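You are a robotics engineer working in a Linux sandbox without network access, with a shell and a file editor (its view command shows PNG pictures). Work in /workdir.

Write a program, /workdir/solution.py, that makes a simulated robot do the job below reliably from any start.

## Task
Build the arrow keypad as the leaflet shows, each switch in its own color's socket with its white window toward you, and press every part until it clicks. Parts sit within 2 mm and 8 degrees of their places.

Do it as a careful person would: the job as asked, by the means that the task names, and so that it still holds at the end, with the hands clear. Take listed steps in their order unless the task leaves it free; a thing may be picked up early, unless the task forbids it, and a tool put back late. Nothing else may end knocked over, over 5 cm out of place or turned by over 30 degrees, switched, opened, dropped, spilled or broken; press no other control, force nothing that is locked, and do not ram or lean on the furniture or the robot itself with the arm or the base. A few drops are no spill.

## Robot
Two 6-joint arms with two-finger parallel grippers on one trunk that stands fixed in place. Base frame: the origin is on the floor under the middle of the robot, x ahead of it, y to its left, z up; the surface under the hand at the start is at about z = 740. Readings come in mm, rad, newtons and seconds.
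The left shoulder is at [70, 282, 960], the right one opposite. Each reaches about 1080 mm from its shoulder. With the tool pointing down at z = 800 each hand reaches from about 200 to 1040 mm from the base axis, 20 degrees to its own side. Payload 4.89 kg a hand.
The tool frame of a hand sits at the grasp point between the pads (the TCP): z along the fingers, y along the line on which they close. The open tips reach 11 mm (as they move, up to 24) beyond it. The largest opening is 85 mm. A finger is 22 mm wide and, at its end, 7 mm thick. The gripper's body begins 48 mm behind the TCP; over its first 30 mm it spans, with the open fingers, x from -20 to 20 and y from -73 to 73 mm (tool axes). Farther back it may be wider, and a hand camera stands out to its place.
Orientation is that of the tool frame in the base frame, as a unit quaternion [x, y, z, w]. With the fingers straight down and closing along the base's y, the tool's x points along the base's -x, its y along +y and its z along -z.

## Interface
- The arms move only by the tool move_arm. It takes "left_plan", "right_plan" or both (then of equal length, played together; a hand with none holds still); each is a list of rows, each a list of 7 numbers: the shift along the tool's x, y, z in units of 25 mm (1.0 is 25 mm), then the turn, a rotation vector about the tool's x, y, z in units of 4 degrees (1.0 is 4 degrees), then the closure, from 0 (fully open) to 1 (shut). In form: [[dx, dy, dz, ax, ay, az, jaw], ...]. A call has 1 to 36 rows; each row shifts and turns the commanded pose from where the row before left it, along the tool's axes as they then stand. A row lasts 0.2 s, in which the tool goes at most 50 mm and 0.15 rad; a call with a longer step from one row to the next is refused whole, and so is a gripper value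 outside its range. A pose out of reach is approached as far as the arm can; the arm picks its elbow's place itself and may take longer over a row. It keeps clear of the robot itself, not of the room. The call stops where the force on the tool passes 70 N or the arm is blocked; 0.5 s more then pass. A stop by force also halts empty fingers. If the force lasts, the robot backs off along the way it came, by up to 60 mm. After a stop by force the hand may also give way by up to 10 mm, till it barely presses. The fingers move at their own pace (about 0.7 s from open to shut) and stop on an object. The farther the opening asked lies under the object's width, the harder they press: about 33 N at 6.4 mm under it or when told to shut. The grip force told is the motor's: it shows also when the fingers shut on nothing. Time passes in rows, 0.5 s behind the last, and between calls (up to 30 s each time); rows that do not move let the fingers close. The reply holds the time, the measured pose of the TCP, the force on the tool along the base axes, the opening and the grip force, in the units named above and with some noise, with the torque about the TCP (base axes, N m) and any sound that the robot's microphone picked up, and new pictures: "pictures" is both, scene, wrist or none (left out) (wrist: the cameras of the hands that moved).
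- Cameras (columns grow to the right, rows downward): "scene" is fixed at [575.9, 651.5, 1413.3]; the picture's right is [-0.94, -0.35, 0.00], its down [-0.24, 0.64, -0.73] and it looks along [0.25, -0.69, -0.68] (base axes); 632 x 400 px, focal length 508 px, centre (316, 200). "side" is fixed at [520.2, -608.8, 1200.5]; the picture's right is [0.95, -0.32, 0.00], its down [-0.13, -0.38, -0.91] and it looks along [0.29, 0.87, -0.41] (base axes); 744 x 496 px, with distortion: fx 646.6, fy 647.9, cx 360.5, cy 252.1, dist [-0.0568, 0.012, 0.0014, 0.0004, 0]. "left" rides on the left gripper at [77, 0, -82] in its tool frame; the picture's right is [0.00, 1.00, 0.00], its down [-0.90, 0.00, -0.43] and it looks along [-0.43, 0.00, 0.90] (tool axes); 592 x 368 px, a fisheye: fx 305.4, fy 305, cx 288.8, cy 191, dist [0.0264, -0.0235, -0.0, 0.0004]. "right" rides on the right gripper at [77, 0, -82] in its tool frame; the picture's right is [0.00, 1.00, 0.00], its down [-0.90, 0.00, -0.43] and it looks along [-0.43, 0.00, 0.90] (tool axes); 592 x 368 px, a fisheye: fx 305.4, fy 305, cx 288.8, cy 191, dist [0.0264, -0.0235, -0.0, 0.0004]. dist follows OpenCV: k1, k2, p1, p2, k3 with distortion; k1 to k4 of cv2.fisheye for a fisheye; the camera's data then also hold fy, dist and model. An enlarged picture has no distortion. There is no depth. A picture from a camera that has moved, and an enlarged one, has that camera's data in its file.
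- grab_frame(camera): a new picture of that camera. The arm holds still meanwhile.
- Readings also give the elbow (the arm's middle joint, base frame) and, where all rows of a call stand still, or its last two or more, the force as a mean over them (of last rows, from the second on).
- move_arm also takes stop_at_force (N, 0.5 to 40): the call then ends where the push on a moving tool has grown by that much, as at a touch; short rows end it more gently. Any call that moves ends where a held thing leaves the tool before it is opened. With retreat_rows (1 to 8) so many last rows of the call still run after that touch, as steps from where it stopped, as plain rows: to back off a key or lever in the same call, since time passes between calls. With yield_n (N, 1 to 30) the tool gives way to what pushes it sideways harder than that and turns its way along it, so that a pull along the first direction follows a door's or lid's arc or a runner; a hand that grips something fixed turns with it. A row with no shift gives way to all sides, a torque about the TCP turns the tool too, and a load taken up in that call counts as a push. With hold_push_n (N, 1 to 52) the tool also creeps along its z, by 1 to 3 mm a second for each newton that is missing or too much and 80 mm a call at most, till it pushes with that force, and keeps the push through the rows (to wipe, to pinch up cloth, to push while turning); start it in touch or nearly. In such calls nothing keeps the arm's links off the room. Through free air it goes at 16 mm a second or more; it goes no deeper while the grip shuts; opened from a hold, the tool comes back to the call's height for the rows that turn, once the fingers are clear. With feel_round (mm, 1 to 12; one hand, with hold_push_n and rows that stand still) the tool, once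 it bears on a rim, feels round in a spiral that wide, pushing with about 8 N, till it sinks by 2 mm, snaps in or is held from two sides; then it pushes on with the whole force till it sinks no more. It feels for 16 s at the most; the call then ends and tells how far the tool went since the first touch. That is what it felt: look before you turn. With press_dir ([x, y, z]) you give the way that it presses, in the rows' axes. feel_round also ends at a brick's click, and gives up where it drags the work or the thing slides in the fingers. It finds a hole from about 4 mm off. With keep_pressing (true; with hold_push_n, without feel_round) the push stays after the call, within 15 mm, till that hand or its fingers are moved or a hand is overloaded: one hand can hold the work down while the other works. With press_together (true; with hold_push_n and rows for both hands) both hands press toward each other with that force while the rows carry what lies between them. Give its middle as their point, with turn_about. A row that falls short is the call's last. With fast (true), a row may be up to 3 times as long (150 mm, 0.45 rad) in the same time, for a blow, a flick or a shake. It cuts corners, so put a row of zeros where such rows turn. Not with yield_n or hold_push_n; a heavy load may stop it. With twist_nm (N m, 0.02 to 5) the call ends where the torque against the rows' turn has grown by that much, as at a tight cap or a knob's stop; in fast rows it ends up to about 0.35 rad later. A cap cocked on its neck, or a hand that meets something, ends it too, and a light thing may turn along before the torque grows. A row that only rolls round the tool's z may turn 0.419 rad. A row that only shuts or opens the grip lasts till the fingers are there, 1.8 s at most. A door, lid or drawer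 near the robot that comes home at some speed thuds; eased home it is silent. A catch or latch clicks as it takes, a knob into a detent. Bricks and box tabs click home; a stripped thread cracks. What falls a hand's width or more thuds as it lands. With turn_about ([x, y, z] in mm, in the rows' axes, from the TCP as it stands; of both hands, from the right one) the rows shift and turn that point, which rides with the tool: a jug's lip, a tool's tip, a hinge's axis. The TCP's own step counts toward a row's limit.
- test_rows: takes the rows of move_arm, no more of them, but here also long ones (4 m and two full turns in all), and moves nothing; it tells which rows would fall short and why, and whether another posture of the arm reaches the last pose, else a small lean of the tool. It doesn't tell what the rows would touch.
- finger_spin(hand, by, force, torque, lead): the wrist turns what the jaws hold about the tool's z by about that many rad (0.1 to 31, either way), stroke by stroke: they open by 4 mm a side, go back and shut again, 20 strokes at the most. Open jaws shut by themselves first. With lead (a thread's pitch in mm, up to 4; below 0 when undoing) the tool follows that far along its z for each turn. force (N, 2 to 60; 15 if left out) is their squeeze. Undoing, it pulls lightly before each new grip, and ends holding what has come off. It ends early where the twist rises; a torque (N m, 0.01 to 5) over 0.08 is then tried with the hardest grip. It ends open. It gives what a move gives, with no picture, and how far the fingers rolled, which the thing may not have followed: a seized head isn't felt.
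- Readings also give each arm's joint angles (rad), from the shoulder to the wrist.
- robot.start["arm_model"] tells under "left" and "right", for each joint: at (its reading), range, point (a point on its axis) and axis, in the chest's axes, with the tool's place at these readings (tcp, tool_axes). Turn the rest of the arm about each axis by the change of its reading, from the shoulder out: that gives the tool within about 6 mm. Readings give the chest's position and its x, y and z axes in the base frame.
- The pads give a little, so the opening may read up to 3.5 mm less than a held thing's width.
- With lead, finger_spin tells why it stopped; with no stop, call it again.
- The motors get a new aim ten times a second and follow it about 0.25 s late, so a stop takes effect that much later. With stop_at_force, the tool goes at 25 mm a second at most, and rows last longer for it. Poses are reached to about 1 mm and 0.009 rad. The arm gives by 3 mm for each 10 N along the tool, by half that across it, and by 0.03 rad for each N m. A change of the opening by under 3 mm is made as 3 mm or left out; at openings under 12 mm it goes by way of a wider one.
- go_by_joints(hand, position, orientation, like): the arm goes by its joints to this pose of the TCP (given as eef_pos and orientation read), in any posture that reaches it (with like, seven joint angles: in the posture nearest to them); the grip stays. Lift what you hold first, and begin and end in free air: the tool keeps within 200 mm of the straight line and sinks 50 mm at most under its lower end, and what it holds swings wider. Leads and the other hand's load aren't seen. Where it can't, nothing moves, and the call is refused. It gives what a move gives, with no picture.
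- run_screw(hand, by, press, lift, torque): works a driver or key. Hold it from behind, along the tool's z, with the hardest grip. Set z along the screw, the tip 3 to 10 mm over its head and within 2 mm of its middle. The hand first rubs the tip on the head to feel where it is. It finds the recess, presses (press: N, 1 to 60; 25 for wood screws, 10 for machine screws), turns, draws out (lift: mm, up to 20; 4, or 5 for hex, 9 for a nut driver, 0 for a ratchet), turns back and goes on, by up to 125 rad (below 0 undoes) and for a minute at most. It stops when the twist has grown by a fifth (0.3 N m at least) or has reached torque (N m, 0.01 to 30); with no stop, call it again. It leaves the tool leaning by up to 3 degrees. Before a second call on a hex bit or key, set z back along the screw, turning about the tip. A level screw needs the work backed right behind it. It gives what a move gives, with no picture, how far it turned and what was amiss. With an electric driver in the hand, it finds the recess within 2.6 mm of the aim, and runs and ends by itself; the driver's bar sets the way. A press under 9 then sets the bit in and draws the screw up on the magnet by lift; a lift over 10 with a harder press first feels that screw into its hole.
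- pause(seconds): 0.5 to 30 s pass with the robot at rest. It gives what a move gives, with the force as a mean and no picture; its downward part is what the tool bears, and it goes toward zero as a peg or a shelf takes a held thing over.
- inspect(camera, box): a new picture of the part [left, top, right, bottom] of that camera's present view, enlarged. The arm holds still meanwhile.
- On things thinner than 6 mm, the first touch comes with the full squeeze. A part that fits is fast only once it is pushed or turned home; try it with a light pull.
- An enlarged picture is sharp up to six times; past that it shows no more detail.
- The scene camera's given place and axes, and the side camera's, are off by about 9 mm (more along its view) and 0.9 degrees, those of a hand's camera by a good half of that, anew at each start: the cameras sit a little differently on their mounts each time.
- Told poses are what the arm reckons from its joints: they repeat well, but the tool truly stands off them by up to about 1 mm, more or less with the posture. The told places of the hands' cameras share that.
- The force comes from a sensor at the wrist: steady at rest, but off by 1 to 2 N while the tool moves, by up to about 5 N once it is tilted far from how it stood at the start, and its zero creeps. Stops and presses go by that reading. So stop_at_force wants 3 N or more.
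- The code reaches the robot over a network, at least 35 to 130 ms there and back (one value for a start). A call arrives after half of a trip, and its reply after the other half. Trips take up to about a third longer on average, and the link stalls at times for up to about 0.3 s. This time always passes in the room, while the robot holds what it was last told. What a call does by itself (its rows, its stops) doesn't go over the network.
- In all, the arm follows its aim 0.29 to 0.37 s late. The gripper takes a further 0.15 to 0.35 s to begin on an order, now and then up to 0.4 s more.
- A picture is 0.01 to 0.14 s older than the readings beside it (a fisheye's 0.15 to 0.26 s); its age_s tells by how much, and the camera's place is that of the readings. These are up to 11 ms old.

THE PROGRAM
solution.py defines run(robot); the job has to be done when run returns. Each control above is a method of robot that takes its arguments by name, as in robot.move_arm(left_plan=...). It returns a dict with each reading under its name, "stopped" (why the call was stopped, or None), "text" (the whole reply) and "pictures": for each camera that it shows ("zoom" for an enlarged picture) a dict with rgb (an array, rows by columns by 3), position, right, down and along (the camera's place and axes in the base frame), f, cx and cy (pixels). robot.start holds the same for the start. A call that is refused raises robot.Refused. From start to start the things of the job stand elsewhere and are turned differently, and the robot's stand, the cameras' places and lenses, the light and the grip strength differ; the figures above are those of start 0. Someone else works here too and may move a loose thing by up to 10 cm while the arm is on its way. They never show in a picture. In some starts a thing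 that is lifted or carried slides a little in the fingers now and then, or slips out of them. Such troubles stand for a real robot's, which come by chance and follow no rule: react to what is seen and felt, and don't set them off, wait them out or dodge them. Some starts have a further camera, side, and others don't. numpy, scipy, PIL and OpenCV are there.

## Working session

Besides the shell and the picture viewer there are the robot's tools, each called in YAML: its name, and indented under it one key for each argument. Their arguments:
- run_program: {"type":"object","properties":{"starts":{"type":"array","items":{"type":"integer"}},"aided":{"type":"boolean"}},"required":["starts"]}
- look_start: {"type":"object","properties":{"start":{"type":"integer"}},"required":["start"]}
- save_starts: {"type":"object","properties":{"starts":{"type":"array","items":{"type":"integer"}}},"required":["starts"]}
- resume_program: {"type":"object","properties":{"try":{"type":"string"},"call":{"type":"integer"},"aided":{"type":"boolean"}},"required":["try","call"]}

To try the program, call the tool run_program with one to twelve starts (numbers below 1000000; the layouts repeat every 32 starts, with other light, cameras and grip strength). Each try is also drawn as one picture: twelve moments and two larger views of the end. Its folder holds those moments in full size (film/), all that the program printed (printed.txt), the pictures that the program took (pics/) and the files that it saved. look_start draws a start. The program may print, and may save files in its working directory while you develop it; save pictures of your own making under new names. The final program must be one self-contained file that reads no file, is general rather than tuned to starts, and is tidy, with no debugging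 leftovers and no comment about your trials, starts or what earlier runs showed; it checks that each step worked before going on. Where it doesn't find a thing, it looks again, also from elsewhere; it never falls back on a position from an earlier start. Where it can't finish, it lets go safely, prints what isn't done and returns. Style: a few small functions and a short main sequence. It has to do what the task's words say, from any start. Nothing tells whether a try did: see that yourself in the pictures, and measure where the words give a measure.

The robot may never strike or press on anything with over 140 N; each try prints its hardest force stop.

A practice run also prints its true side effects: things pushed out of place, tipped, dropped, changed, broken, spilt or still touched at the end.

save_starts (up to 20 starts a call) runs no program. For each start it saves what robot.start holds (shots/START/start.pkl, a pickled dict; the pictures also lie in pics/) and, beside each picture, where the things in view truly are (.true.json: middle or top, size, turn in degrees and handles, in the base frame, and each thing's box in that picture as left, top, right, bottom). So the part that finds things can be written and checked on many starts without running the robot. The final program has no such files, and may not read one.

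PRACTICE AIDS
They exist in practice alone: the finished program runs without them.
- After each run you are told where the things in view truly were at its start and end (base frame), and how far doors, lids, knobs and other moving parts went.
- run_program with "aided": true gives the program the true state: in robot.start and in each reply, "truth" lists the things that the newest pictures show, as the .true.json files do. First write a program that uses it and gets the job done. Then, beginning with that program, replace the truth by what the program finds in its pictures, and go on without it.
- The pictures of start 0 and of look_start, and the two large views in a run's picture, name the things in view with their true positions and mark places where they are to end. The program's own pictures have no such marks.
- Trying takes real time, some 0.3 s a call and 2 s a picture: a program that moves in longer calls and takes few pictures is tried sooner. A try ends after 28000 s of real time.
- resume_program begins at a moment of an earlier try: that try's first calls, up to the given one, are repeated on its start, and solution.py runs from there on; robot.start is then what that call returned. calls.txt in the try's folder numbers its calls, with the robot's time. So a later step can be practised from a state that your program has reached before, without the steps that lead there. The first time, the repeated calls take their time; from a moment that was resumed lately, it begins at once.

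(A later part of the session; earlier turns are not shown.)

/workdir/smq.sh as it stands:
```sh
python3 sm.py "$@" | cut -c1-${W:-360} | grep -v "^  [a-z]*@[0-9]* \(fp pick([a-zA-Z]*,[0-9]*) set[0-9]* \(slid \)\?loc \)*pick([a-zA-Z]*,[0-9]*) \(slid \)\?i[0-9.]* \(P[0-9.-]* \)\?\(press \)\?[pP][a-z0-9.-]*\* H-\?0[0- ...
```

run_program:
  starts: [84,45,46,47,48,50,51,53,57,58,59,72]

```text
start 84: the program ran to its end; ended at 1237 s after 502 calls; force stops 0; side effects: none; picture: runs/023_start84/film.png
truly, at the start (base frame, mm): keypad case middle [855.0, -20.0, 766.0], turned -90.0 degrees; purple controller module middle [973.0, -7.0, 757.0], turned 24.0 degrees; display module middle [678.0, -55.0, 746.0], turned -8.0 degrees; blue key switch middle [756.0, 138.0, 759.0], turned 169.0 degrees; red key switch middle [968.0, 197.0, 759.0], turned 161.0 degrees; yellow key switch middle [853.0, 156.0, 759.0], turned 140.0 degrees; green key switch middle [765.0, -142.0, 759.0], turned 102.0 degrees; blue keycap middle [740.0, -99.0, 756.0], turned 141.0 degrees; red keycap middle [707.0, 59.0, 746.0], turned 37.0 degrees; yellow keycap middle [873.0, 234.0, 746.0], turned -125.0 degrees; green keycap middle [775.0, 255.0, 746.0], turned -31.0 degrees; knurled knob middle [618.0, -161.0, 748.0], turned -120.0 degrees; knurled knob middle [784.0, -224.0, 758.0], turned 115.0 degrees; blue serial card middle [783.0, -292.0, 781.0], turned 180.0 degrees; blue usb lead middle [790.0, 340.0, 743.0]; red processor card middle [815.0, -292.0, 781.0], turned 180.0 degrees
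truly, at the end (base frame, mm): keypad case middle [592.0, 162.0, 756.0], turned -90.0 degrees; purple controller module middle [593.0, 222.0, 769.0], turned -90.0 degrees; display module middle [623.0, 164.0, 769.0], turned -90.0 degrees; blue key switch middle [562.0, 150.0, 761.0], turned -90.0 degrees; red key switch middle [584.0, 150.0, 761.0], turned -90.0 degrees; yellow key switch middle [562.0, 172.0, 761.0], turned -90.0 degrees; green key switch middle [562.0, 128.0, 761.0], turned -90.0 degrees; blue keycap middle [562.0, 150.0, 773.0], turned -90.0 degrees; red keycap middle [584.0, 150.0, 773.0], turned -90.0 degrees; yellow keycap middle [562.0, 172.0, 773.0], turned -90.0 degrees; green keycap middle [562.0, 128.0, 773.0], turned -90.0 degrees; knurled knob middle [580.0, 98.0, 771.0], turned -120.0 degrees; knurled knob middle [620.0, 98.0, 771.0], turned 25.0 degrees
The keypad is built.

start 45: the program ran to its end; ended at 1632 s after 637 calls; force stops 0; side effects: none; picture: runs/023_start45/film.png
truly, at the start (base frame, mm): keypad case middle [797.0, -17.0, 766.0], turned 123.0 degrees; purple controller module middle [765.0, -218.0, 757.0], turned -179.0 degrees; display module middle [865.0, -148.0, 751.0], turned 174.0 degrees; blue key switch middle [695.0, 182.0, 749.0], turned 105.0 degrees; red key switch middle [574.0, 113.0, 749.0], turned 146.0 degrees; yellow key switch middle [801.0, -254.0, 759.0], turned -14.0 degrees; green key switch middle [806.0, 182.0, 749.0], turned 146.0 degrees; blue keycap middle [619.0, -115.0, 748.0], turned -109.0 degrees; red keycap middle [590.0, -128.0, 746.0], turned 74.0 degrees; yellow keycap middle [613.0, 253.0, 746.0], turned 100.0 degrees; green keycap middle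 [748.0, 109.0, 756.0], turned 107.0 degrees; knurled knob middle [648.0, -217.0, 758.0], turned 124.0 degrees; knurled knob middle [580.0, -189.0, 748.0], turned 33.0 degrees; blue usb lead middle [690.0, 290.0, 743.0]; blue usb plug middle [792.0, 322.0, 745.0], turned -90.0 degrees; blue usb plug middle [792.0, 258.0, 745.0], turned -90.0 degrees
truly, at the end (base frame, mm): keypad case middle [467.0, -12.0, 756.0], turned -90.0 degrees; purple controller module middle [468.0, 48.0, 769.0], turned -90.0 degrees; display module middle [499.0, -11.0, 769.0], turned -90.0 degrees; blue key switch middle [437.0, -24.0, 761.0], turned -90.0 degrees; red key switch middle [459.0, -24.0, 761.0], turned -90.0 degrees; yellow key switch middle [437.0, -2.0, 761.0], turned -90.0 degrees; green key switch middle [437.0, -46.0, 761.0], turned -90.0 degrees; blue keycap middle [437.0, -24.0, 773.0], turned -92.0 degrees; red keycap middle [459.0, -24.0, 773.0], turned -90.0 degrees; yellow keycap middle [437.0, -2.0, 773.0], turned -90.0 degrees; green keycap middle [437.0, -46.0, 773.0], turned -90.0 degrees; knurled knob middle [455.0, -76.0, 771.0], turned 133.0 degrees; knurled knob middle [495.0, -76.0, 771.0], turned 33.0 degrees; blue serial card middle [683.0, -342.0, 781.0], turned 180.0 degrees; red processor card middle [715.0, -342.0, 781.0], turned 180.0 degrees; blue usb lead middle [690.0, 290.0, 743.0]
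The keypad is built.

start 46: the program ran to its end; ended at 963 s after 379 calls; force stops 0; side effects: none; picture: runs/023_start46/film.png
truly, at the start (base frame, mm): keypad case middle [684.0, -76.0, 764.0], turned -43.0 degrees; purple controller module middle [802.0, 109.0, 757.0], turned 49.0 degrees; display module middle [900.0, -186.0, 756.0], turned 63.0 degrees; blue key switch middle [895.0, 69.0, 759.0], turned 175.0 degrees; red key switch middle [803.0, 204.0, 749.0], turned 35.0 degrees; yellow key switch middle [867.0, 132.0, 759.0], turned -79.0 degrees; green key switch middle [709.0, 216.0, 749.0], turned -77.0 degrees; blue keycap middle [752.0, -243.0, 756.0], turned 161.0 degrees; red keycap middle [908.0, 119.0, 756.0], turned 15.0 degrees; yellow keycap middle [872.0, -131.0, 756.0], turned -156.0 degrees; green keycap middle [814.0, 15.0, 756.0], turned -128.0 degrees; knurled knob middle [890.0, -273.0, 758.0], turned 30.0 degrees; knurled knob middle [837.0, -262.0, 758.0], turned 23.0 degrees; blue serial card middle [733.0, -342.0, 781.0], turned 180.0 degrees; red processor card middle [765.0, -342.0, 781.0], turned 180.0 degrees; white video card middle [797.0, -342.0, 781.0], turned 180.0 degrees
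truly, at the end (base frame, mm): keypad case middle [576.0, -78.0, 756.0], turned -90.0 degrees; purple controller module middle [576.0, -18.0, 769.0], turned -90.0 degrees; display module middle [607.0, -76.0, 769.0], turned -89.0 degrees; blue key switch middle [546.0, -91.0, 761.0], turned -90.0 degrees; red key switch middle [568.0, -90.0, 761.0], turned -90.0 degrees; yellow key switch middle [546.0, -69.0, 761.0], turned -90.0 degrees; green key switch middle [546.0, -113.0, 761.0], turned -90.0 degrees; blue keycap middle [546.0, -91.0, 773.0], turned -90.0 degrees; red keycap middle [568.0, -90.0, 773.0], turned -90.0 degrees; yellow keycap middle [546.0, -69.0, 773.0], turned -90.0 degrees; green keycap middle [546.0, -113.0, 773.0], turned -89.0 degrees; knurled knob middle [604.0, -142.0, 771.0], turned -30.0 degrees; knurled knob middle [564.0, -142.0, 771.0], turned -66.0 degrees
The keypad is built.

start 47: the program ran to its end; ended at 1133 s after 470 calls; force stops 0; side effects: none; picture: runs/023_start47/film.png
truly, at the start (base frame, mm): keypad case middle [805.0, 30.0, 766.0], turned -90.0 degrees; purple controller module middle [909.0, 39.0, 757.0], turned 163.0 degrees; display module middle [565.0, -34.0, 746.0], turned -100.0 degrees; blue key switch middle [540.0, 151.0, 749.0], turned -128.0 degrees; red key switch middle [917.0, 161.0, 759.0], turned 85.0 degrees; yellow key switch middle [941.0, -88.0, 749.0], turned 77.0 degrees; green key switch middle [722.0, 119.0, 759.0], turned 65.0 degrees; blue keycap middle [660.0, -5.0, 746.0], turned 105.0 degrees; red keycap middle [886.0, -45.0, 756.0], turned 31.0 degrees; yellow keycap middle [951.0, 117.0, 746.0], turned -70.0 degrees; green keycap middle [886.0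, 277.0, 746.0], turned 116.0 degrees; knurled knob middle [700.0, -39.0, 758.0], turned -164.0 degrees; knurled knob middle [614.0, 129.0, 748.0], turned -38.0 degrees; blue serial card middle [733.0, -242.0, 781.0], turned 180.0 degrees; red processor card middle [765.0, -242.0, 781.0], turned 180.0 degrees; blue usb lead middle [740.0, 390.0, 743.0]
truly, at the end (base frame, mm): keypad case middle [806.0, 30.0, 766.0], turned -90.0 degrees; purple controller module middle [807.0, 90.0, 779.0], turned -90.0 degrees; display module middle [837.0, 32.0, 779.0], turned -90.0 degrees; blue key switch middle [776.0, 18.0, 771.0], turned -90.0 degrees; red key switch middle [798.0, 18.0, 771.0], turned -90.0 degrees; yellow key switch middle [776.0, 40.0, 771.0], turned -90.0 degrees; green key switch middle [776.0, -4.0, 771.0], turned -90.0 degrees; blue keycap middle [776.0, 18.0, 783.0], turned -90.0 degrees; red keycap middle [798.0, 18.0, 783.0], turned -90.0 degrees; yellow keycap middle [776.0, 40.0, 783.0], turned -90.0 degrees; green keycap middle [776.0, -4.0, 783.0], turned -90.0 degrees; knurled knob middle [794.0, -34.0, 781.0], turned -134.0 degrees; knurled knob middle [834.0, -34.0, 781.0], turned -8.0 degrees
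The keypad is built.

start 48: the program ran to its end; ended at 1084 s after 426 calls; force stops 0; side effects: none; picture: runs/023_start48/film.png
truly, at the start (base frame, mm): keypad case middle [805.0, -70.0, 766.0], turned -90.0 degrees; purple controller module middle [911.0, -249.0, 757.0], turned -146.0 degrees; display module middle [669.0, 35.0, 749.0], turned -107.0 degrees; blue key switch middle [796.0, 97.0, 759.0], turned -47.0 degrees; red key switch middle [710.0, -111.0, 759.0], turned 172.0 degrees; yellow key switch middle [654.0, 144.0, 749.0], turned 3.0 degrees; green key switch middle [882.0, -33.0, 759.0], turned -128.0 degrees; blue keycap middle [805.0, 164.0, 746.0], turned 69.0 degrees; red keycap middle [748.0, -216.0, 756.0], turned -89.0 degrees; yellow keycap middle [792.0, 208.0, 746.0], turned 1.0 degrees; green keycap middle [874.0, 179.0, 746.0], turned 71.0 degrees; knurled knob middle [908.0, -83.0, 758.0], turned -163.0 degrees; knurled knob middle [576.0, -124.0, 748.0], turned 128.0 degrees; blue usb lead middle [740.0, 290.0, 743.0]; blue serial card middle [733.0, -342.0, 781.0], turned 180.0 degrees; green audio lead middle [740.0, 420.0, 743.0]
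truly, at the end (base frame, mm): keypad case middle [806.0, -70.0, 766.0], turned -90.0 degrees; purple controller module middle [807.0, -10.0, 779.0], turned -90.0 degrees; display module middle [837.0, -68.0, 779.0], turned -90.0 degrees; blue key switch middle [776.0, -82.0, 771.0], turned -90.0 degrees; red key switch middle [798.0, -82.0, 771.0], turned -89.0 degrees; yellow key switch middle [776.0, -60.0, 771.0], turned -90.0 degrees; green key switch middle [776.0, -104.0, 771.0], turned -90.0 degrees; blue keycap middle [776.0, -82.0, 783.0], turned -90.0 degrees; red keycap middle [798.0, -82.0, 783.0], turned -90.0 degrees; yellow keycap middle [776.0, -60.0, 783.0], turned -90.0 degrees; green keycap middle [776.0, -104.0, 783.0], turned -90.0 degrees; knurled knob middle [834.0, -134.0, 781.0], turned -164.0 degrees; knurled knob middle [794.0, -134.0, 781.0], turned 98.0 degrees
The keypad is built.

start 50: the program ran to its end; ended at 1224 s after 490 calls; force stops 0; side effects: none; picture: runs/023_start50/film.png
truly, at the start (base frame, mm): keypad case middle [755.0, -20.0, 766.0], turned -90.0 degrees; purple controller module middle [864.0, -142.0, 757.0], turned 88.0 degrees; display module middle [661.0, -80.0, 756.0], turned -45.0 degrees; blue key switch middle [709.0, -185.0, 759.0], turned 39.0 degrees; red key switch middle [592.0, -168.0, 749.0], turned -28.0 degrees; yellow key switch middle [845.0, 35.0, 759.0], turned 72.0 degrees; green key switch middle [774.0, 251.0, 749.0], turned -158.0 degrees; blue keycap middle [811.0, 264.0, 746.0], turned -160.0 degrees; red keycap middle [714.0, 244.0, 746.0], turned -74.0 degrees; yellow keycap middle [655.0, 164.0, 756.0], turned -25.0 degrees; green keycap middle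 [585.0, 61.0, 746.0], turned 150.0 degrees; knurled knob middle [626.0, -4.0, 750.0], turned 89.0 degrees; knurled knob middle [860.0, -16.0, 758.0], turned 32.0 degrees; blue serial card middle [683.0, -292.0, 781.0], turned 180.0 degrees; red processor card middle [715.0, -292.0, 781.0], turned 180.0 degrees; white video card middle [747.0, -292.0, 781.0], turned 180.0 degrees
truly, at the end (base frame, mm): keypad case middle [755.0, -20.0, 766.0], turned -90.0 degrees; purple controller module middle [756.0, 40.0, 779.0], turned -90.0 degrees; display module middle [786.0, -18.0, 779.0], turned -90.0 degrees; blue key switch middle [725.0, -32.0, 771.0], turned -90.0 degrees; red key switch middle [747.0, -32.0, 771.0], turned -91.0 degrees; yellow key switch middle [725.0, -10.0, 771.0], turned -90.0 degrees; green key switch middle [725.0, -54.0, 771.0], turned -90.0 degrees; blue keycap middle [725.0, -32.0, 783.0], turned -90.0 degrees; red keycap middle [747.0, -32.0, 783.0], turned -90.0 degrees; yellow keycap middle [725.0, -10.0, 783.0], turned -91.0 degrees; green keycap middle [725.0, -54.0, 783.0], turned -89.0 degrees; knurled knob middle [743.0, -84.0, 781.0], turned -15.0 degrees; knurled knob middle [783.0, -84.0, 781.0], turned 3.0 degrees; blue serial card middle [683.0, -292.0, 781.0], turned 180.0 degrees; red processor card middle [715.0, -292.0, 781.0], turned 180.0 degrees; blue usb lead middle [690.0, 340.0, 743.0]
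The keypad is built.

start 51: the program ran to its end; ended at 1029 s after 423 calls; force stops 0; side effects: none; picture: runs/023_start51/film.png
truly, at the start (base frame, mm): keypad case middle [649.0, -87.0, 765.0], turned -17.0 degrees; purple controller module middle [853.0, -182.0, 757.0], turned -5.0 degrees; display module middle [832.0, 13.0, 756.0], turned -78.0 degrees; blue key switch middle [653.0, 121.0, 759.0], turned -58.0 degrees; red key switch middle [782.0, 29.0, 759.0], turned -10.0 degrees; yellow key switch middle [778.0, 118.0, 759.0], turned -180.0 degrees; green key switch middle [758.0, 206.0, 749.0], turned 105.0 degrees; blue keycap middle [777.0, -11.0, 756.0], turned -162.0 degrees; red keycap middle [795.0, -131.0, 756.0], turned -102.0 degrees; yellow keycap middle [591.0, 71.0, 746.0], turned 57.0 degrees; green keycap middle [596.0, 156.0, 746.0], turned -41.0 degrees; knurled knob middle [845.0, 86.0, 758.0], turned 62.0 degrees; knurled knob middle [812.0, -83.0, 758.0], turned -6.0 degrees; blue serial card middle [683.0, -342.0, 781.0], turned 180.0 degrees; red processor card middle [715.0, -342.0, 781.0], turned 180.0 degrees; white video card middle [747.0, -342.0, 781.0], turned 180.0 degrees
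truly, at the end (base frame, mm): keypad case middle [534.0, -91.0, 756.0], turned -90.0 degrees; purple controller module middle [534.0, -31.0, 769.0], turned -90.0 degrees; display module middle [565.0, -89.0, 769.0], turned -90.0 degrees; blue key switch middle [504.0, -103.0, 761.0], turned -90.0 degrees; red key switch middle [526.0, -103.0, 761.0], turned -90.0 degrees; yellow key switch middle [504.0, -81.0, 761.0], turned -90.0 degrees; green key switch middle [504.0, -125.0, 761.0], turned -90.0 degrees; blue keycap middle [504.0, -103.0, 773.0], turned -90.0 degrees; red keycap middle [526.0, -103.0, 773.0], turned -90.0 degrees; yellow keycap middle [504.0, -81.0, 773.0], turned -90.0 degrees; green keycap middle [504.0, -125.0, 773.0], turned -90.0 degrees; knurled knob middle [562.0, -155.0, 771.0], turned 62.0 degrees; knurled knob middle [522.0, -155.0, 771.0], turned 24.0 degrees; blue serial card middle [683.0, -342.0, 781.0], turned 180.0 degrees; red processor card middle [715.0, -342.0, 781.0], turned 180.0 degrees; blue usb lead middle [690.0, 290.0, 743.0]
The keypad is built.

start 53: the program ran to its end; ended at 1458 s after 557 calls; force stops 0; side effects: none; picture: runs/023_start53/film.png
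truly, at the start (base frame, mm): keypad case middle [664.0, 6.0, 765.0], turned 164.0 degrees; purple controller module middle [772.0, -189.0, 757.0], turned 22.0 degrees; display module middle [797.0, -50.0, 756.0], turned 64.0 degrees; blue key switch middle [607.0, 218.0, 749.0], turned -8.0 degrees; red key switch middle [762.0, 133.0, 759.0], turned -81.0 degrees; yellow key switch middle [862.0, 33.0, 759.0], turned 61.0 degrees; green key switch middle [752.0, 179.0, 759.0], turned -169.0 degrees; blue keycap middle [803.0, 241.0, 746.0], turned 88.0 degrees; red keycap middle [716.0, -155.0, 756.0], turned 38.0 degrees; yellow keycap middle [868.0, -108.0, 756.0], turned -170.0 degrees; green keycap middle [610.0, 274.0, 746.0], turned 144.0 degrees; knurled knob middle [888.0, -225.0, 750.0], turned -84.0 degrees; knurled knob middle [663.0, -184.0, 758.0], turned -49.0 degrees; blue usb lead middle [690.0, 340.0, 743.0]; green audio lead middle [690.0, 470.0, 743.0]; blue usb plug middle [792.0, 372.0, 745.0], turned -90.0 degrees
truly, at the end (base frame, mm): keypad case middle [533.0, 6.0, 756.0], turned -90.0 degrees; purple controller module middle [534.0, 66.0, 769.0], turned -90.0 degrees; display module middle [564.0, 8.0, 769.0], turned -90.0 degrees; blue key switch middle [503.0, -6.0, 761.0], turned -90.0 degrees; red key switch middle [525.0, -6.0, 761.0], turned -90.0 degrees; yellow key switch middle [503.0, 16.0, 761.0], turned -90.0 degrees; green key switch middle [503.0, -28.0, 761.0], turned -90.0 degrees; blue keycap middle [503.0, -6.0, 773.0], turned -90.0 degrees; red keycap middle [525.0, -6.0, 773.0], turned -90.0 degrees; yellow keycap middle [503.0, 16.0, 773.0], turned -90.0 degrees; green keycap middle [503.0, -28.0, 773.0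], turned -92.0 degrees; knurled knob middle [561.0, -58.0, 771.0], turned -135.0 degrees; knurled knob middle [521.0, -58.0, 771.0], turned -48.0 degrees; blue serial card middle [683.0, -292.0, 781.0], turned 180.0 degrees; red processor card middle [715.0, -292.0, 781.0], turned 180.0 degrees; blue usb lead middle [690.0, 340.0, 743.0]
The keypad is built.

start 57: the program ran to its end; ended at 1371 s after 554 calls; force stops 0; side effects: none; picture: runs/023_start57/film.png
truly, at the start (base frame, mm): keypad case middle [805.0, 30.0, 766.0], turned -90.0 degrees; purple controller module middle [870.0, 158.0, 757.0], turned 32.0 degrees; display module middle [627.0, 61.0, 746.0], turned -28.0 degrees; blue key switch middle [681.0, 291.0, 749.0], turned -142.0 degrees; red key switch middle [896.0, 244.0, 759.0], turned 116.0 degrees; yellow key switch middle [619.0, 191.0, 749.0], turned 42.0 degrees; green key switch middle [728.0, 33.0, 759.0], turned -13.0 degrees; blue keycap middle [921.0, -77.0, 756.0], turned -23.0 degrees; red keycap middle [703.0, 239.0, 756.0], turned -124.0 degrees; yellow keycap middle [886.0, 86.0, 756.0], turned -49.0 degrees; green keycap middle [654.0, -91.0, 746.0], turned -174.0 degrees; knurled knob middle [898.0, -128.0, 758.0], turned 114.0 degrees; knurled knob middle [687.0, 14.0, 758.0], turned -152.0 degrees; blue usb lead middle [740.0, 390.0, 743.0]; blue serial card middle [733.0, -242.0, 781.0], turned 180.0 degrees; red processor card middle [765.0, -242.0, 781.0], turned 180.0 degrees
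truly, at the end (base frame, mm): keypad case middle [812.0, -54.0, 766.0], turned -90.0 degrees; purple controller module middle [813.0, 6.0, 779.0], turned -90.0 degrees; display module middle [843.0, -52.0, 779.0], turned -90.0 degrees; blue key switch middle [782.0, -66.0, 771.0], turned -90.0 degrees; red key switch middle [804.0, -66.0, 771.0], turned -90.0 degrees; yellow key switch middle [782.0, -44.0, 771.0], turned -90.0 degrees; green key switch middle [782.0, -88.0, 771.0], turned -90.0 degrees; blue keycap middle [782.0, -66.0, 783.0], turned -90.0 degrees; red keycap middle [804.0, -66.0, 783.0], turned -90.0 degrees; yellow keycap middle [782.0, -44.0, 783.0], turned -90.0 degrees; green keycap middle [782.0, -88.0, 783.0], turned -90.0 degrees; knurled knob middle [841.0, -118.0, 781.0], turned 115.0 degrees; knurled knob middle [801.0, -118.0, 781.0], turned 179.0 degrees
The keypad is built.

start 58: the program ran to its end; ended at 1186 s after 489 calls; force stops 0; side effects: none; picture: runs/023_start58/film.png
truly, at the start (base frame, mm): keypad case middle [808.0, -96.0, 766.0], turned 89.0 degrees; purple controller module middle [807.0, -211.0, 757.0], turned -90.0 degrees; display module middle [915.0, -41.0, 751.0], turned -164.0 degrees; blue key switch middle [891.0, 4.0, 759.0], turned -48.0 degrees; red key switch middle [718.0, -186.0, 759.0], turned -173.0 degrees; yellow key switch middle [912.0, -137.0, 759.0], turned -124.0 degrees; green key switch middle [802.0, 181.0, 749.0], turned -38.0 degrees; blue keycap middle [657.0, 137.0, 746.0], turned -169.0 degrees; red keycap middle [911.0, 82.0, 756.0], turned -32.0 degrees; yellow keycap middle [876.0, 200.0, 746.0], turned -50.0 degrees; green keycap middle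 [690.0, 8.0, 756.0], turned -99.0 degrees; knurled knob middle [696.0, -77.0, 758.0], turned 151.0 degrees; knurled knob middle [709.0, -267.0, 758.0], turned 151.0 degrees; blue serial card middle [733.0, -342.0, 781.0], turned 180.0 degrees; red processor card middle [765.0, -342.0, 781.0], turned 180.0 degrees; white video card middle [797.0, -342.0, 781.0], turned 180.0 degrees
truly, at the end (base frame, mm): keypad case middle [582.0, -126.0, 756.0], turned -90.0 degrees; purple controller module middle [583.0, -66.0, 769.0], turned -90.0 degrees; display module middle [613.0, -125.0, 769.0], turned -90.0 degrees; blue key switch middle [552.0, -138.0, 761.0], turned -90.0 degrees; red key switch middle [574.0, -138.0, 761.0], turned -90.0 degrees; yellow key switch middle [552.0, -116.0, 761.0], turned -91.0 degrees; green key switch middle [552.0, -160.0, 761.0], turned -90.0 degrees; blue keycap middle [552.0, -138.0, 773.0], turned -90.0 degrees; red keycap middle [574.0, -138.0, 773.0], turned -90.0 degrees; yellow keycap middle [552.0, -116.0, 773.0], turned -90.0 degrees; green keycap middle [552.0, -160.0, 773.0], turned -90.0 degrees; knurled knob middle [610.0, -191.0, 771.0], turned -179.0 degrees; knurled knob middle [570.0, -190.0, 771.0], turned -149.0 degrees
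The keypad is built.

start 59: the program ran to its end; ended at 1115 s after 473 calls; force stops 0; side effects: none; picture: runs/023_start59/film.png
truly, at the start (base frame, mm): keypad case middle [735.0, -72.0, 766.0], turned -172.0 degrees; purple controller module middle [736.0, -197.0, 757.0], turned -90.0 degrees; display module middle [799.0, -206.0, 756.0], turned -165.0 degrees; blue key switch middle [691.0, -249.0, 759.0], turned 90.0 degrees; red key switch middle [606.0, -213.0, 759.0], turned 11.0 degrees; yellow key switch middle [624.0, 167.0, 748.0], turned 95.0 degrees; green key switch middle [724.0, 130.0, 759.0], turned 57.0 degrees; blue keycap middle [595.0, -115.0, 756.0], turned 126.0 degrees; red keycap middle [776.0, 208.0, 746.0], turned 112.0 degrees; yellow keycap middle [839.0, -161.0, 746.0], turned 5.0 degrees; green keycap middle [527.0, -120.0, 746.0], turned -21.0 degrees; knurled knob middle [623.0, -264.0, 758.0], turned -93.0 degrees; knurled knob middle [676.0, -201.0, 758.0], turned 50.0 degrees; blue serial card middle [633.0, -342.0, 781.0], turned 180.0 degrees; red processor card middle [665.0, -342.0, 781.0], turned 180.0 degrees; white video card middle [697.0, -342.0, 781.0], turned 180.0 degrees
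truly, at the end (base frame, mm): keypad case middle [455.0, 54.0, 756.0], turned -90.0 degrees; purple controller module middle [456.0, 114.0, 769.0], turned -90.0 degrees; display module middle [487.0, 56.0, 769.0], turned -90.0 degrees; blue key switch middle [425.0, 43.0, 761.0], turned -90.0 degrees; red key switch middle [447.0, 43.0, 761.0], turned -90.0 degrees; yellow key switch middle [425.0, 65.0, 761.0], turned -90.0 degrees; green key switch middle [425.0, 21.0, 761.0], turned -91.0 degrees; blue keycap middle [425.0, 43.0, 773.0], turned -90.0 degrees; red keycap middle [447.0, 43.0, 773.0], turned -90.0 degrees; yellow keycap middle [425.0, 65.0, 773.0], turned -92.0 degrees; green keycap middle [425.0, 21.0, 773.0], turned -90.0 degrees; knurled knob middle [483.0, -10.0, 771.0], turned 176.0 degrees; knurled knob middle [443.0, -9.0, 771.0], turned 50.0 degrees; blue serial card middle [633.0, -342.0, 781.0], turned 180.0 degrees; red processor card middle [665.0, -342.0, 781.0], turned 180.0 degrees; blue usb lead middle [640.0, 290.0, 743.0]
The keypad is built.

start 72: the program ran to its end; ended at 1293 s after 525 calls; force stops 0; side effects: none; picture: runs/023_start72/film.png
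truly, at the start (base frame, mm): keypad case middle [893.0, 73.0, 766.0], turned 1.0 degrees; purple controller module middle [919.0, -97.0, 757.0], turned -114.0 degrees; display module middle [938.0, -164.0, 756.0], turned 36.0 degrees; blue key switch middle [867.0, 153.0, 759.0], turned 71.0 degrees; red key switch middle [832.0, 298.0, 749.0], turned -154.0 degrees; yellow key switch middle [752.0, 182.0, 759.0], turned -147.0 degrees; green key switch middle [709.0, 105.0, 749.0], turned 49.0 degrees; blue keycap middle [758.0, 42.0, 756.0], turned 60.0 degrees; red keycap middle [656.0, 66.0, 746.0], turned -146.0 degrees; yellow keycap middle [971.0, -49.0, 756.0], turned -136.0 degrees; green keycap middle [763.0, -24.0, 756.0], turned 156.0 degrees; knurled knob middle [752.0, -168.0, 758.0], turned -169.0 degrees; knurled knob middle [707.0, -33.0, 748.0], turned -20.0 degrees; blue serial card middle [783.0, -242.0, 781.0], turned 180.0 degrees; red processor card middle [815.0, -242.0, 781.0], turned 180.0 degrees; white video card middle [847.0, -242.0, 781.0], turned 180.0 degrees
truly, at the end (base frame, mm): keypad case middle [596.0, -97.0, 756.0], turned -90.0 degrees; purple controller module middle [597.0, -37.0, 769.0], turned -90.0 degrees; display module middle [627.0, -95.0, 769.0], turned -90.0 degrees; blue key switch middle [566.0, -109.0, 761.0], turned -90.0 degrees; red key switch middle [588.0, -109.0, 761.0], turned -91.0 degrees; yellow key switch middle [566.0, -87.0, 761.0], turned -90.0 degrees; green key switch middle [566.0, -131.0, 761.0], turned -90.0 degrees; blue keycap middle [566.0, -109.0, 773.0], turned -90.0 degrees; red keycap middle [588.0, -109.0, 773.0], turned -90.0 degrees; yellow keycap middle [566.0, -87.0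, 773.0], turned -90.0 degrees; green keycap middle [566.0, -131.0, 773.0], turned -90.0 degrees; knurled knob middle [583.0, -161.0, 771.0], turned -138.0 degrees; knurled knob middle [623.0, -161.0, 771.0], turned 12.0 degrees
The keypad is built.
```

```bash
cd /workdir; ls; sh smq.sh runs/023_start* 2>&1 | head -150; df -h . | tail -1
```

```text
__pycache__
build.py
case_fit.pkl
case_fit2.pkl
collect.py
dev.py
devsol.py
e1.py
ed.py
exp1.py
exp2.py
exp3.py
final.py
lg.sh
m_c3.py
m_case.py
m_case2.py
m_dims.py
m_fing.py
m_k.py
m_o.py
m_rec.py
m_s.py
m_x.py
mont.py
mounts.pkl
off.py
pics
raw.py
rb.py
runs
shapes0.py
shots
sm.py
smq.sh
solution.py
src
start0
t1.py
t2.py
t3.py
t3b.py
tools.py
trace.py
v
## 023_start45
  pre mc mc rec0.40:k016 rec0.43:k019 rec0.42:k020 rec0.03:k021 rec0.03:k022 fp['back knob']
  d@305 pick(cL,0) set0 mc fp pick(dR,9) set0 <travel 10 : the held thing lef> travelX setX LOST loc fp fp pick(dR,54) set79 loc pick(dR,0) i5.9 P-0.0* H-0.01
  bs@534 pick(bsR,0) i1.6 press* looks_s0.35:k049 H0.15
  gs@690 pick(gsL,0) <travel 19 : the held thing lef> travelX LOST insX loc fp fp pick(gsR,0) set90 slid loc fp pick(gsL,30) set0 loc pick(gsL,0) i1.1 press* H0.07
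  yk@990 fp pick(ykL,0) set0 loc pick(ykL,0) <travel 4 : the held thing left hear> travelX LOST insX loc fp pick(ykR,0) i0.1* H0.19
## 023_start46
  d@295 pick(cL,5) set0 mc pick(dR,0) i6.1 P0.8* H1.39
## 023_start47
## 023_start48
  c@384 pick(cR,0) i5.9 P-0.3* looks_s0.41:k033 H0.22
## 023_start50
  pre mc mc rec0.52:k010 rec0.03:k011 rec0.45:k016 rec0.39:k019 fp['blue switch']
  bs@352 loc fp fp pick(bsR,13) set75 slid loc fp pick(bsR,25) set75 loc fp pick(bsL,27) set0 loc pick(bsR,0) i1.6 press* H0.18
  fk@860 fp pick(fkL,30) <pick 5 : the force on the to> set0 loc pick(fkR,0) i0.9 press* H-0.06
## 023_start51
  pre mc mc rec0.03:k011 rec0.39:k016 fp['yellow switch']
  d@272 pick(cL,2) set0 mc pick(dL,0) slid i6.2 P0.0* H0.14
  bs@360 pick(bsR,0) slid insX set0 slid loc pick(bsR,0) i1.3 press* H-0.12
  ys@447 loc fp fp pick(ysR,60) set0 loc pick(ysR,0) i1.4 press* H0.03
## 023_start53
  d@249 pick(cL,1) set0 mc pick(dL,0) i5.5 P-0.3* H0.19
  c@313 pick(cR,0) <travel 16 : the held thing lef> travelX LOST insX loc rec0.63:k028 rec0.71:k029 fp fp pick(cR,7) set176 slid loc fp pick(cL,37) set79 loc fp pick(cR,38) set0 loc pick(cR,0) i6.1 P0.1* looks_s0.46:k046 H-0.00
  bk@853 fp pick(bkR,0) set90 loc fp pick(bkR,30) <pick 6 : the held thing left> LOST Xw19.2 loc fp fp pick(bkL,24) set10 loc pick(bkR,0) i1.3 press* H0.09
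## 023_start57
  pre mc mcX mc mc rec0.41:k019 rec0.40:k020 fp
  c@380 pick(cL,0) <travel 12 : the held thing lef> travelX LOST insX loc fp pick(cL,0) i6.5 P-0.1* H-0.31
  bk@597 fp pick(bkR,6) set0 loc pick(bkR,0) <travel 8 : the held thing left> travelX LOST insX loc fp fp pick(bkR,36) set105 loc fp pick(bkL,33) set12 loc pick(bkR,0) i2.4 P0.0* H-0.12
## 023_start58
  d@331 pick(cL,0) set0 mc fp pick(dR,3) set0 slid loc pick(dR,0) i6.0 P-0.4* H-0.08
## 023_start59
  d@257 pick(cL,0) set0 mc pick(dR,0) i5.7 P-0.5* H-0.15
  ys@405 fp pick(ysL,6) set75 loc fp pick(ysR,33) <pick 5 : the force on the to> set0 loc pick(ysR,0) i1.8 press* H0.01
## 023_start72
  pre mc mc rec0.46:k007 rec0.03:k008 fp['red switch']
  d@231 pick(cL,0) set0 mc fp pick(dR,6) set0 slid loc pick(dL,0) i6.0 P-0.2* H-0.12
  rs@463 fp pick(rsL,13) set75 slid loc fp pick(rsR,13) set75 loc fp pick(rsL,33) <pick 5 : the force on the to> set0 loc pick(rsL,0) i1.8 press* H-0.02
## 023_start84
  d@216 pick(cL,10) pick0.07:k019 X mcX mc pick(cR,10) <pick 5 : the held thing left> LOST Xw42.4 mc pick(cR,10) set0 mc pick(dR,0) i6.0 P-0.4* H-0.12
  c@379 fp pick(cL,30) set0 <travel 4 : the held thing left> travelX setX LOST loc fp fp pick(cL,24) set0 loc pick(cR,0) i5.8 P-0.5* H0.27
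  rs@550 fp nogrip pick(rsL,8) set0 loc pick(rsL,0) slid i1.9 press* H-0.02
  rk@741 pick(rkL,0) <travel 6 : the held thing left> travelX LOST insX loc fp pick(rkR,0) i2.4 P-2.6* H-0.17
/dev/vda        252G  8.0G   74G  10% /
```

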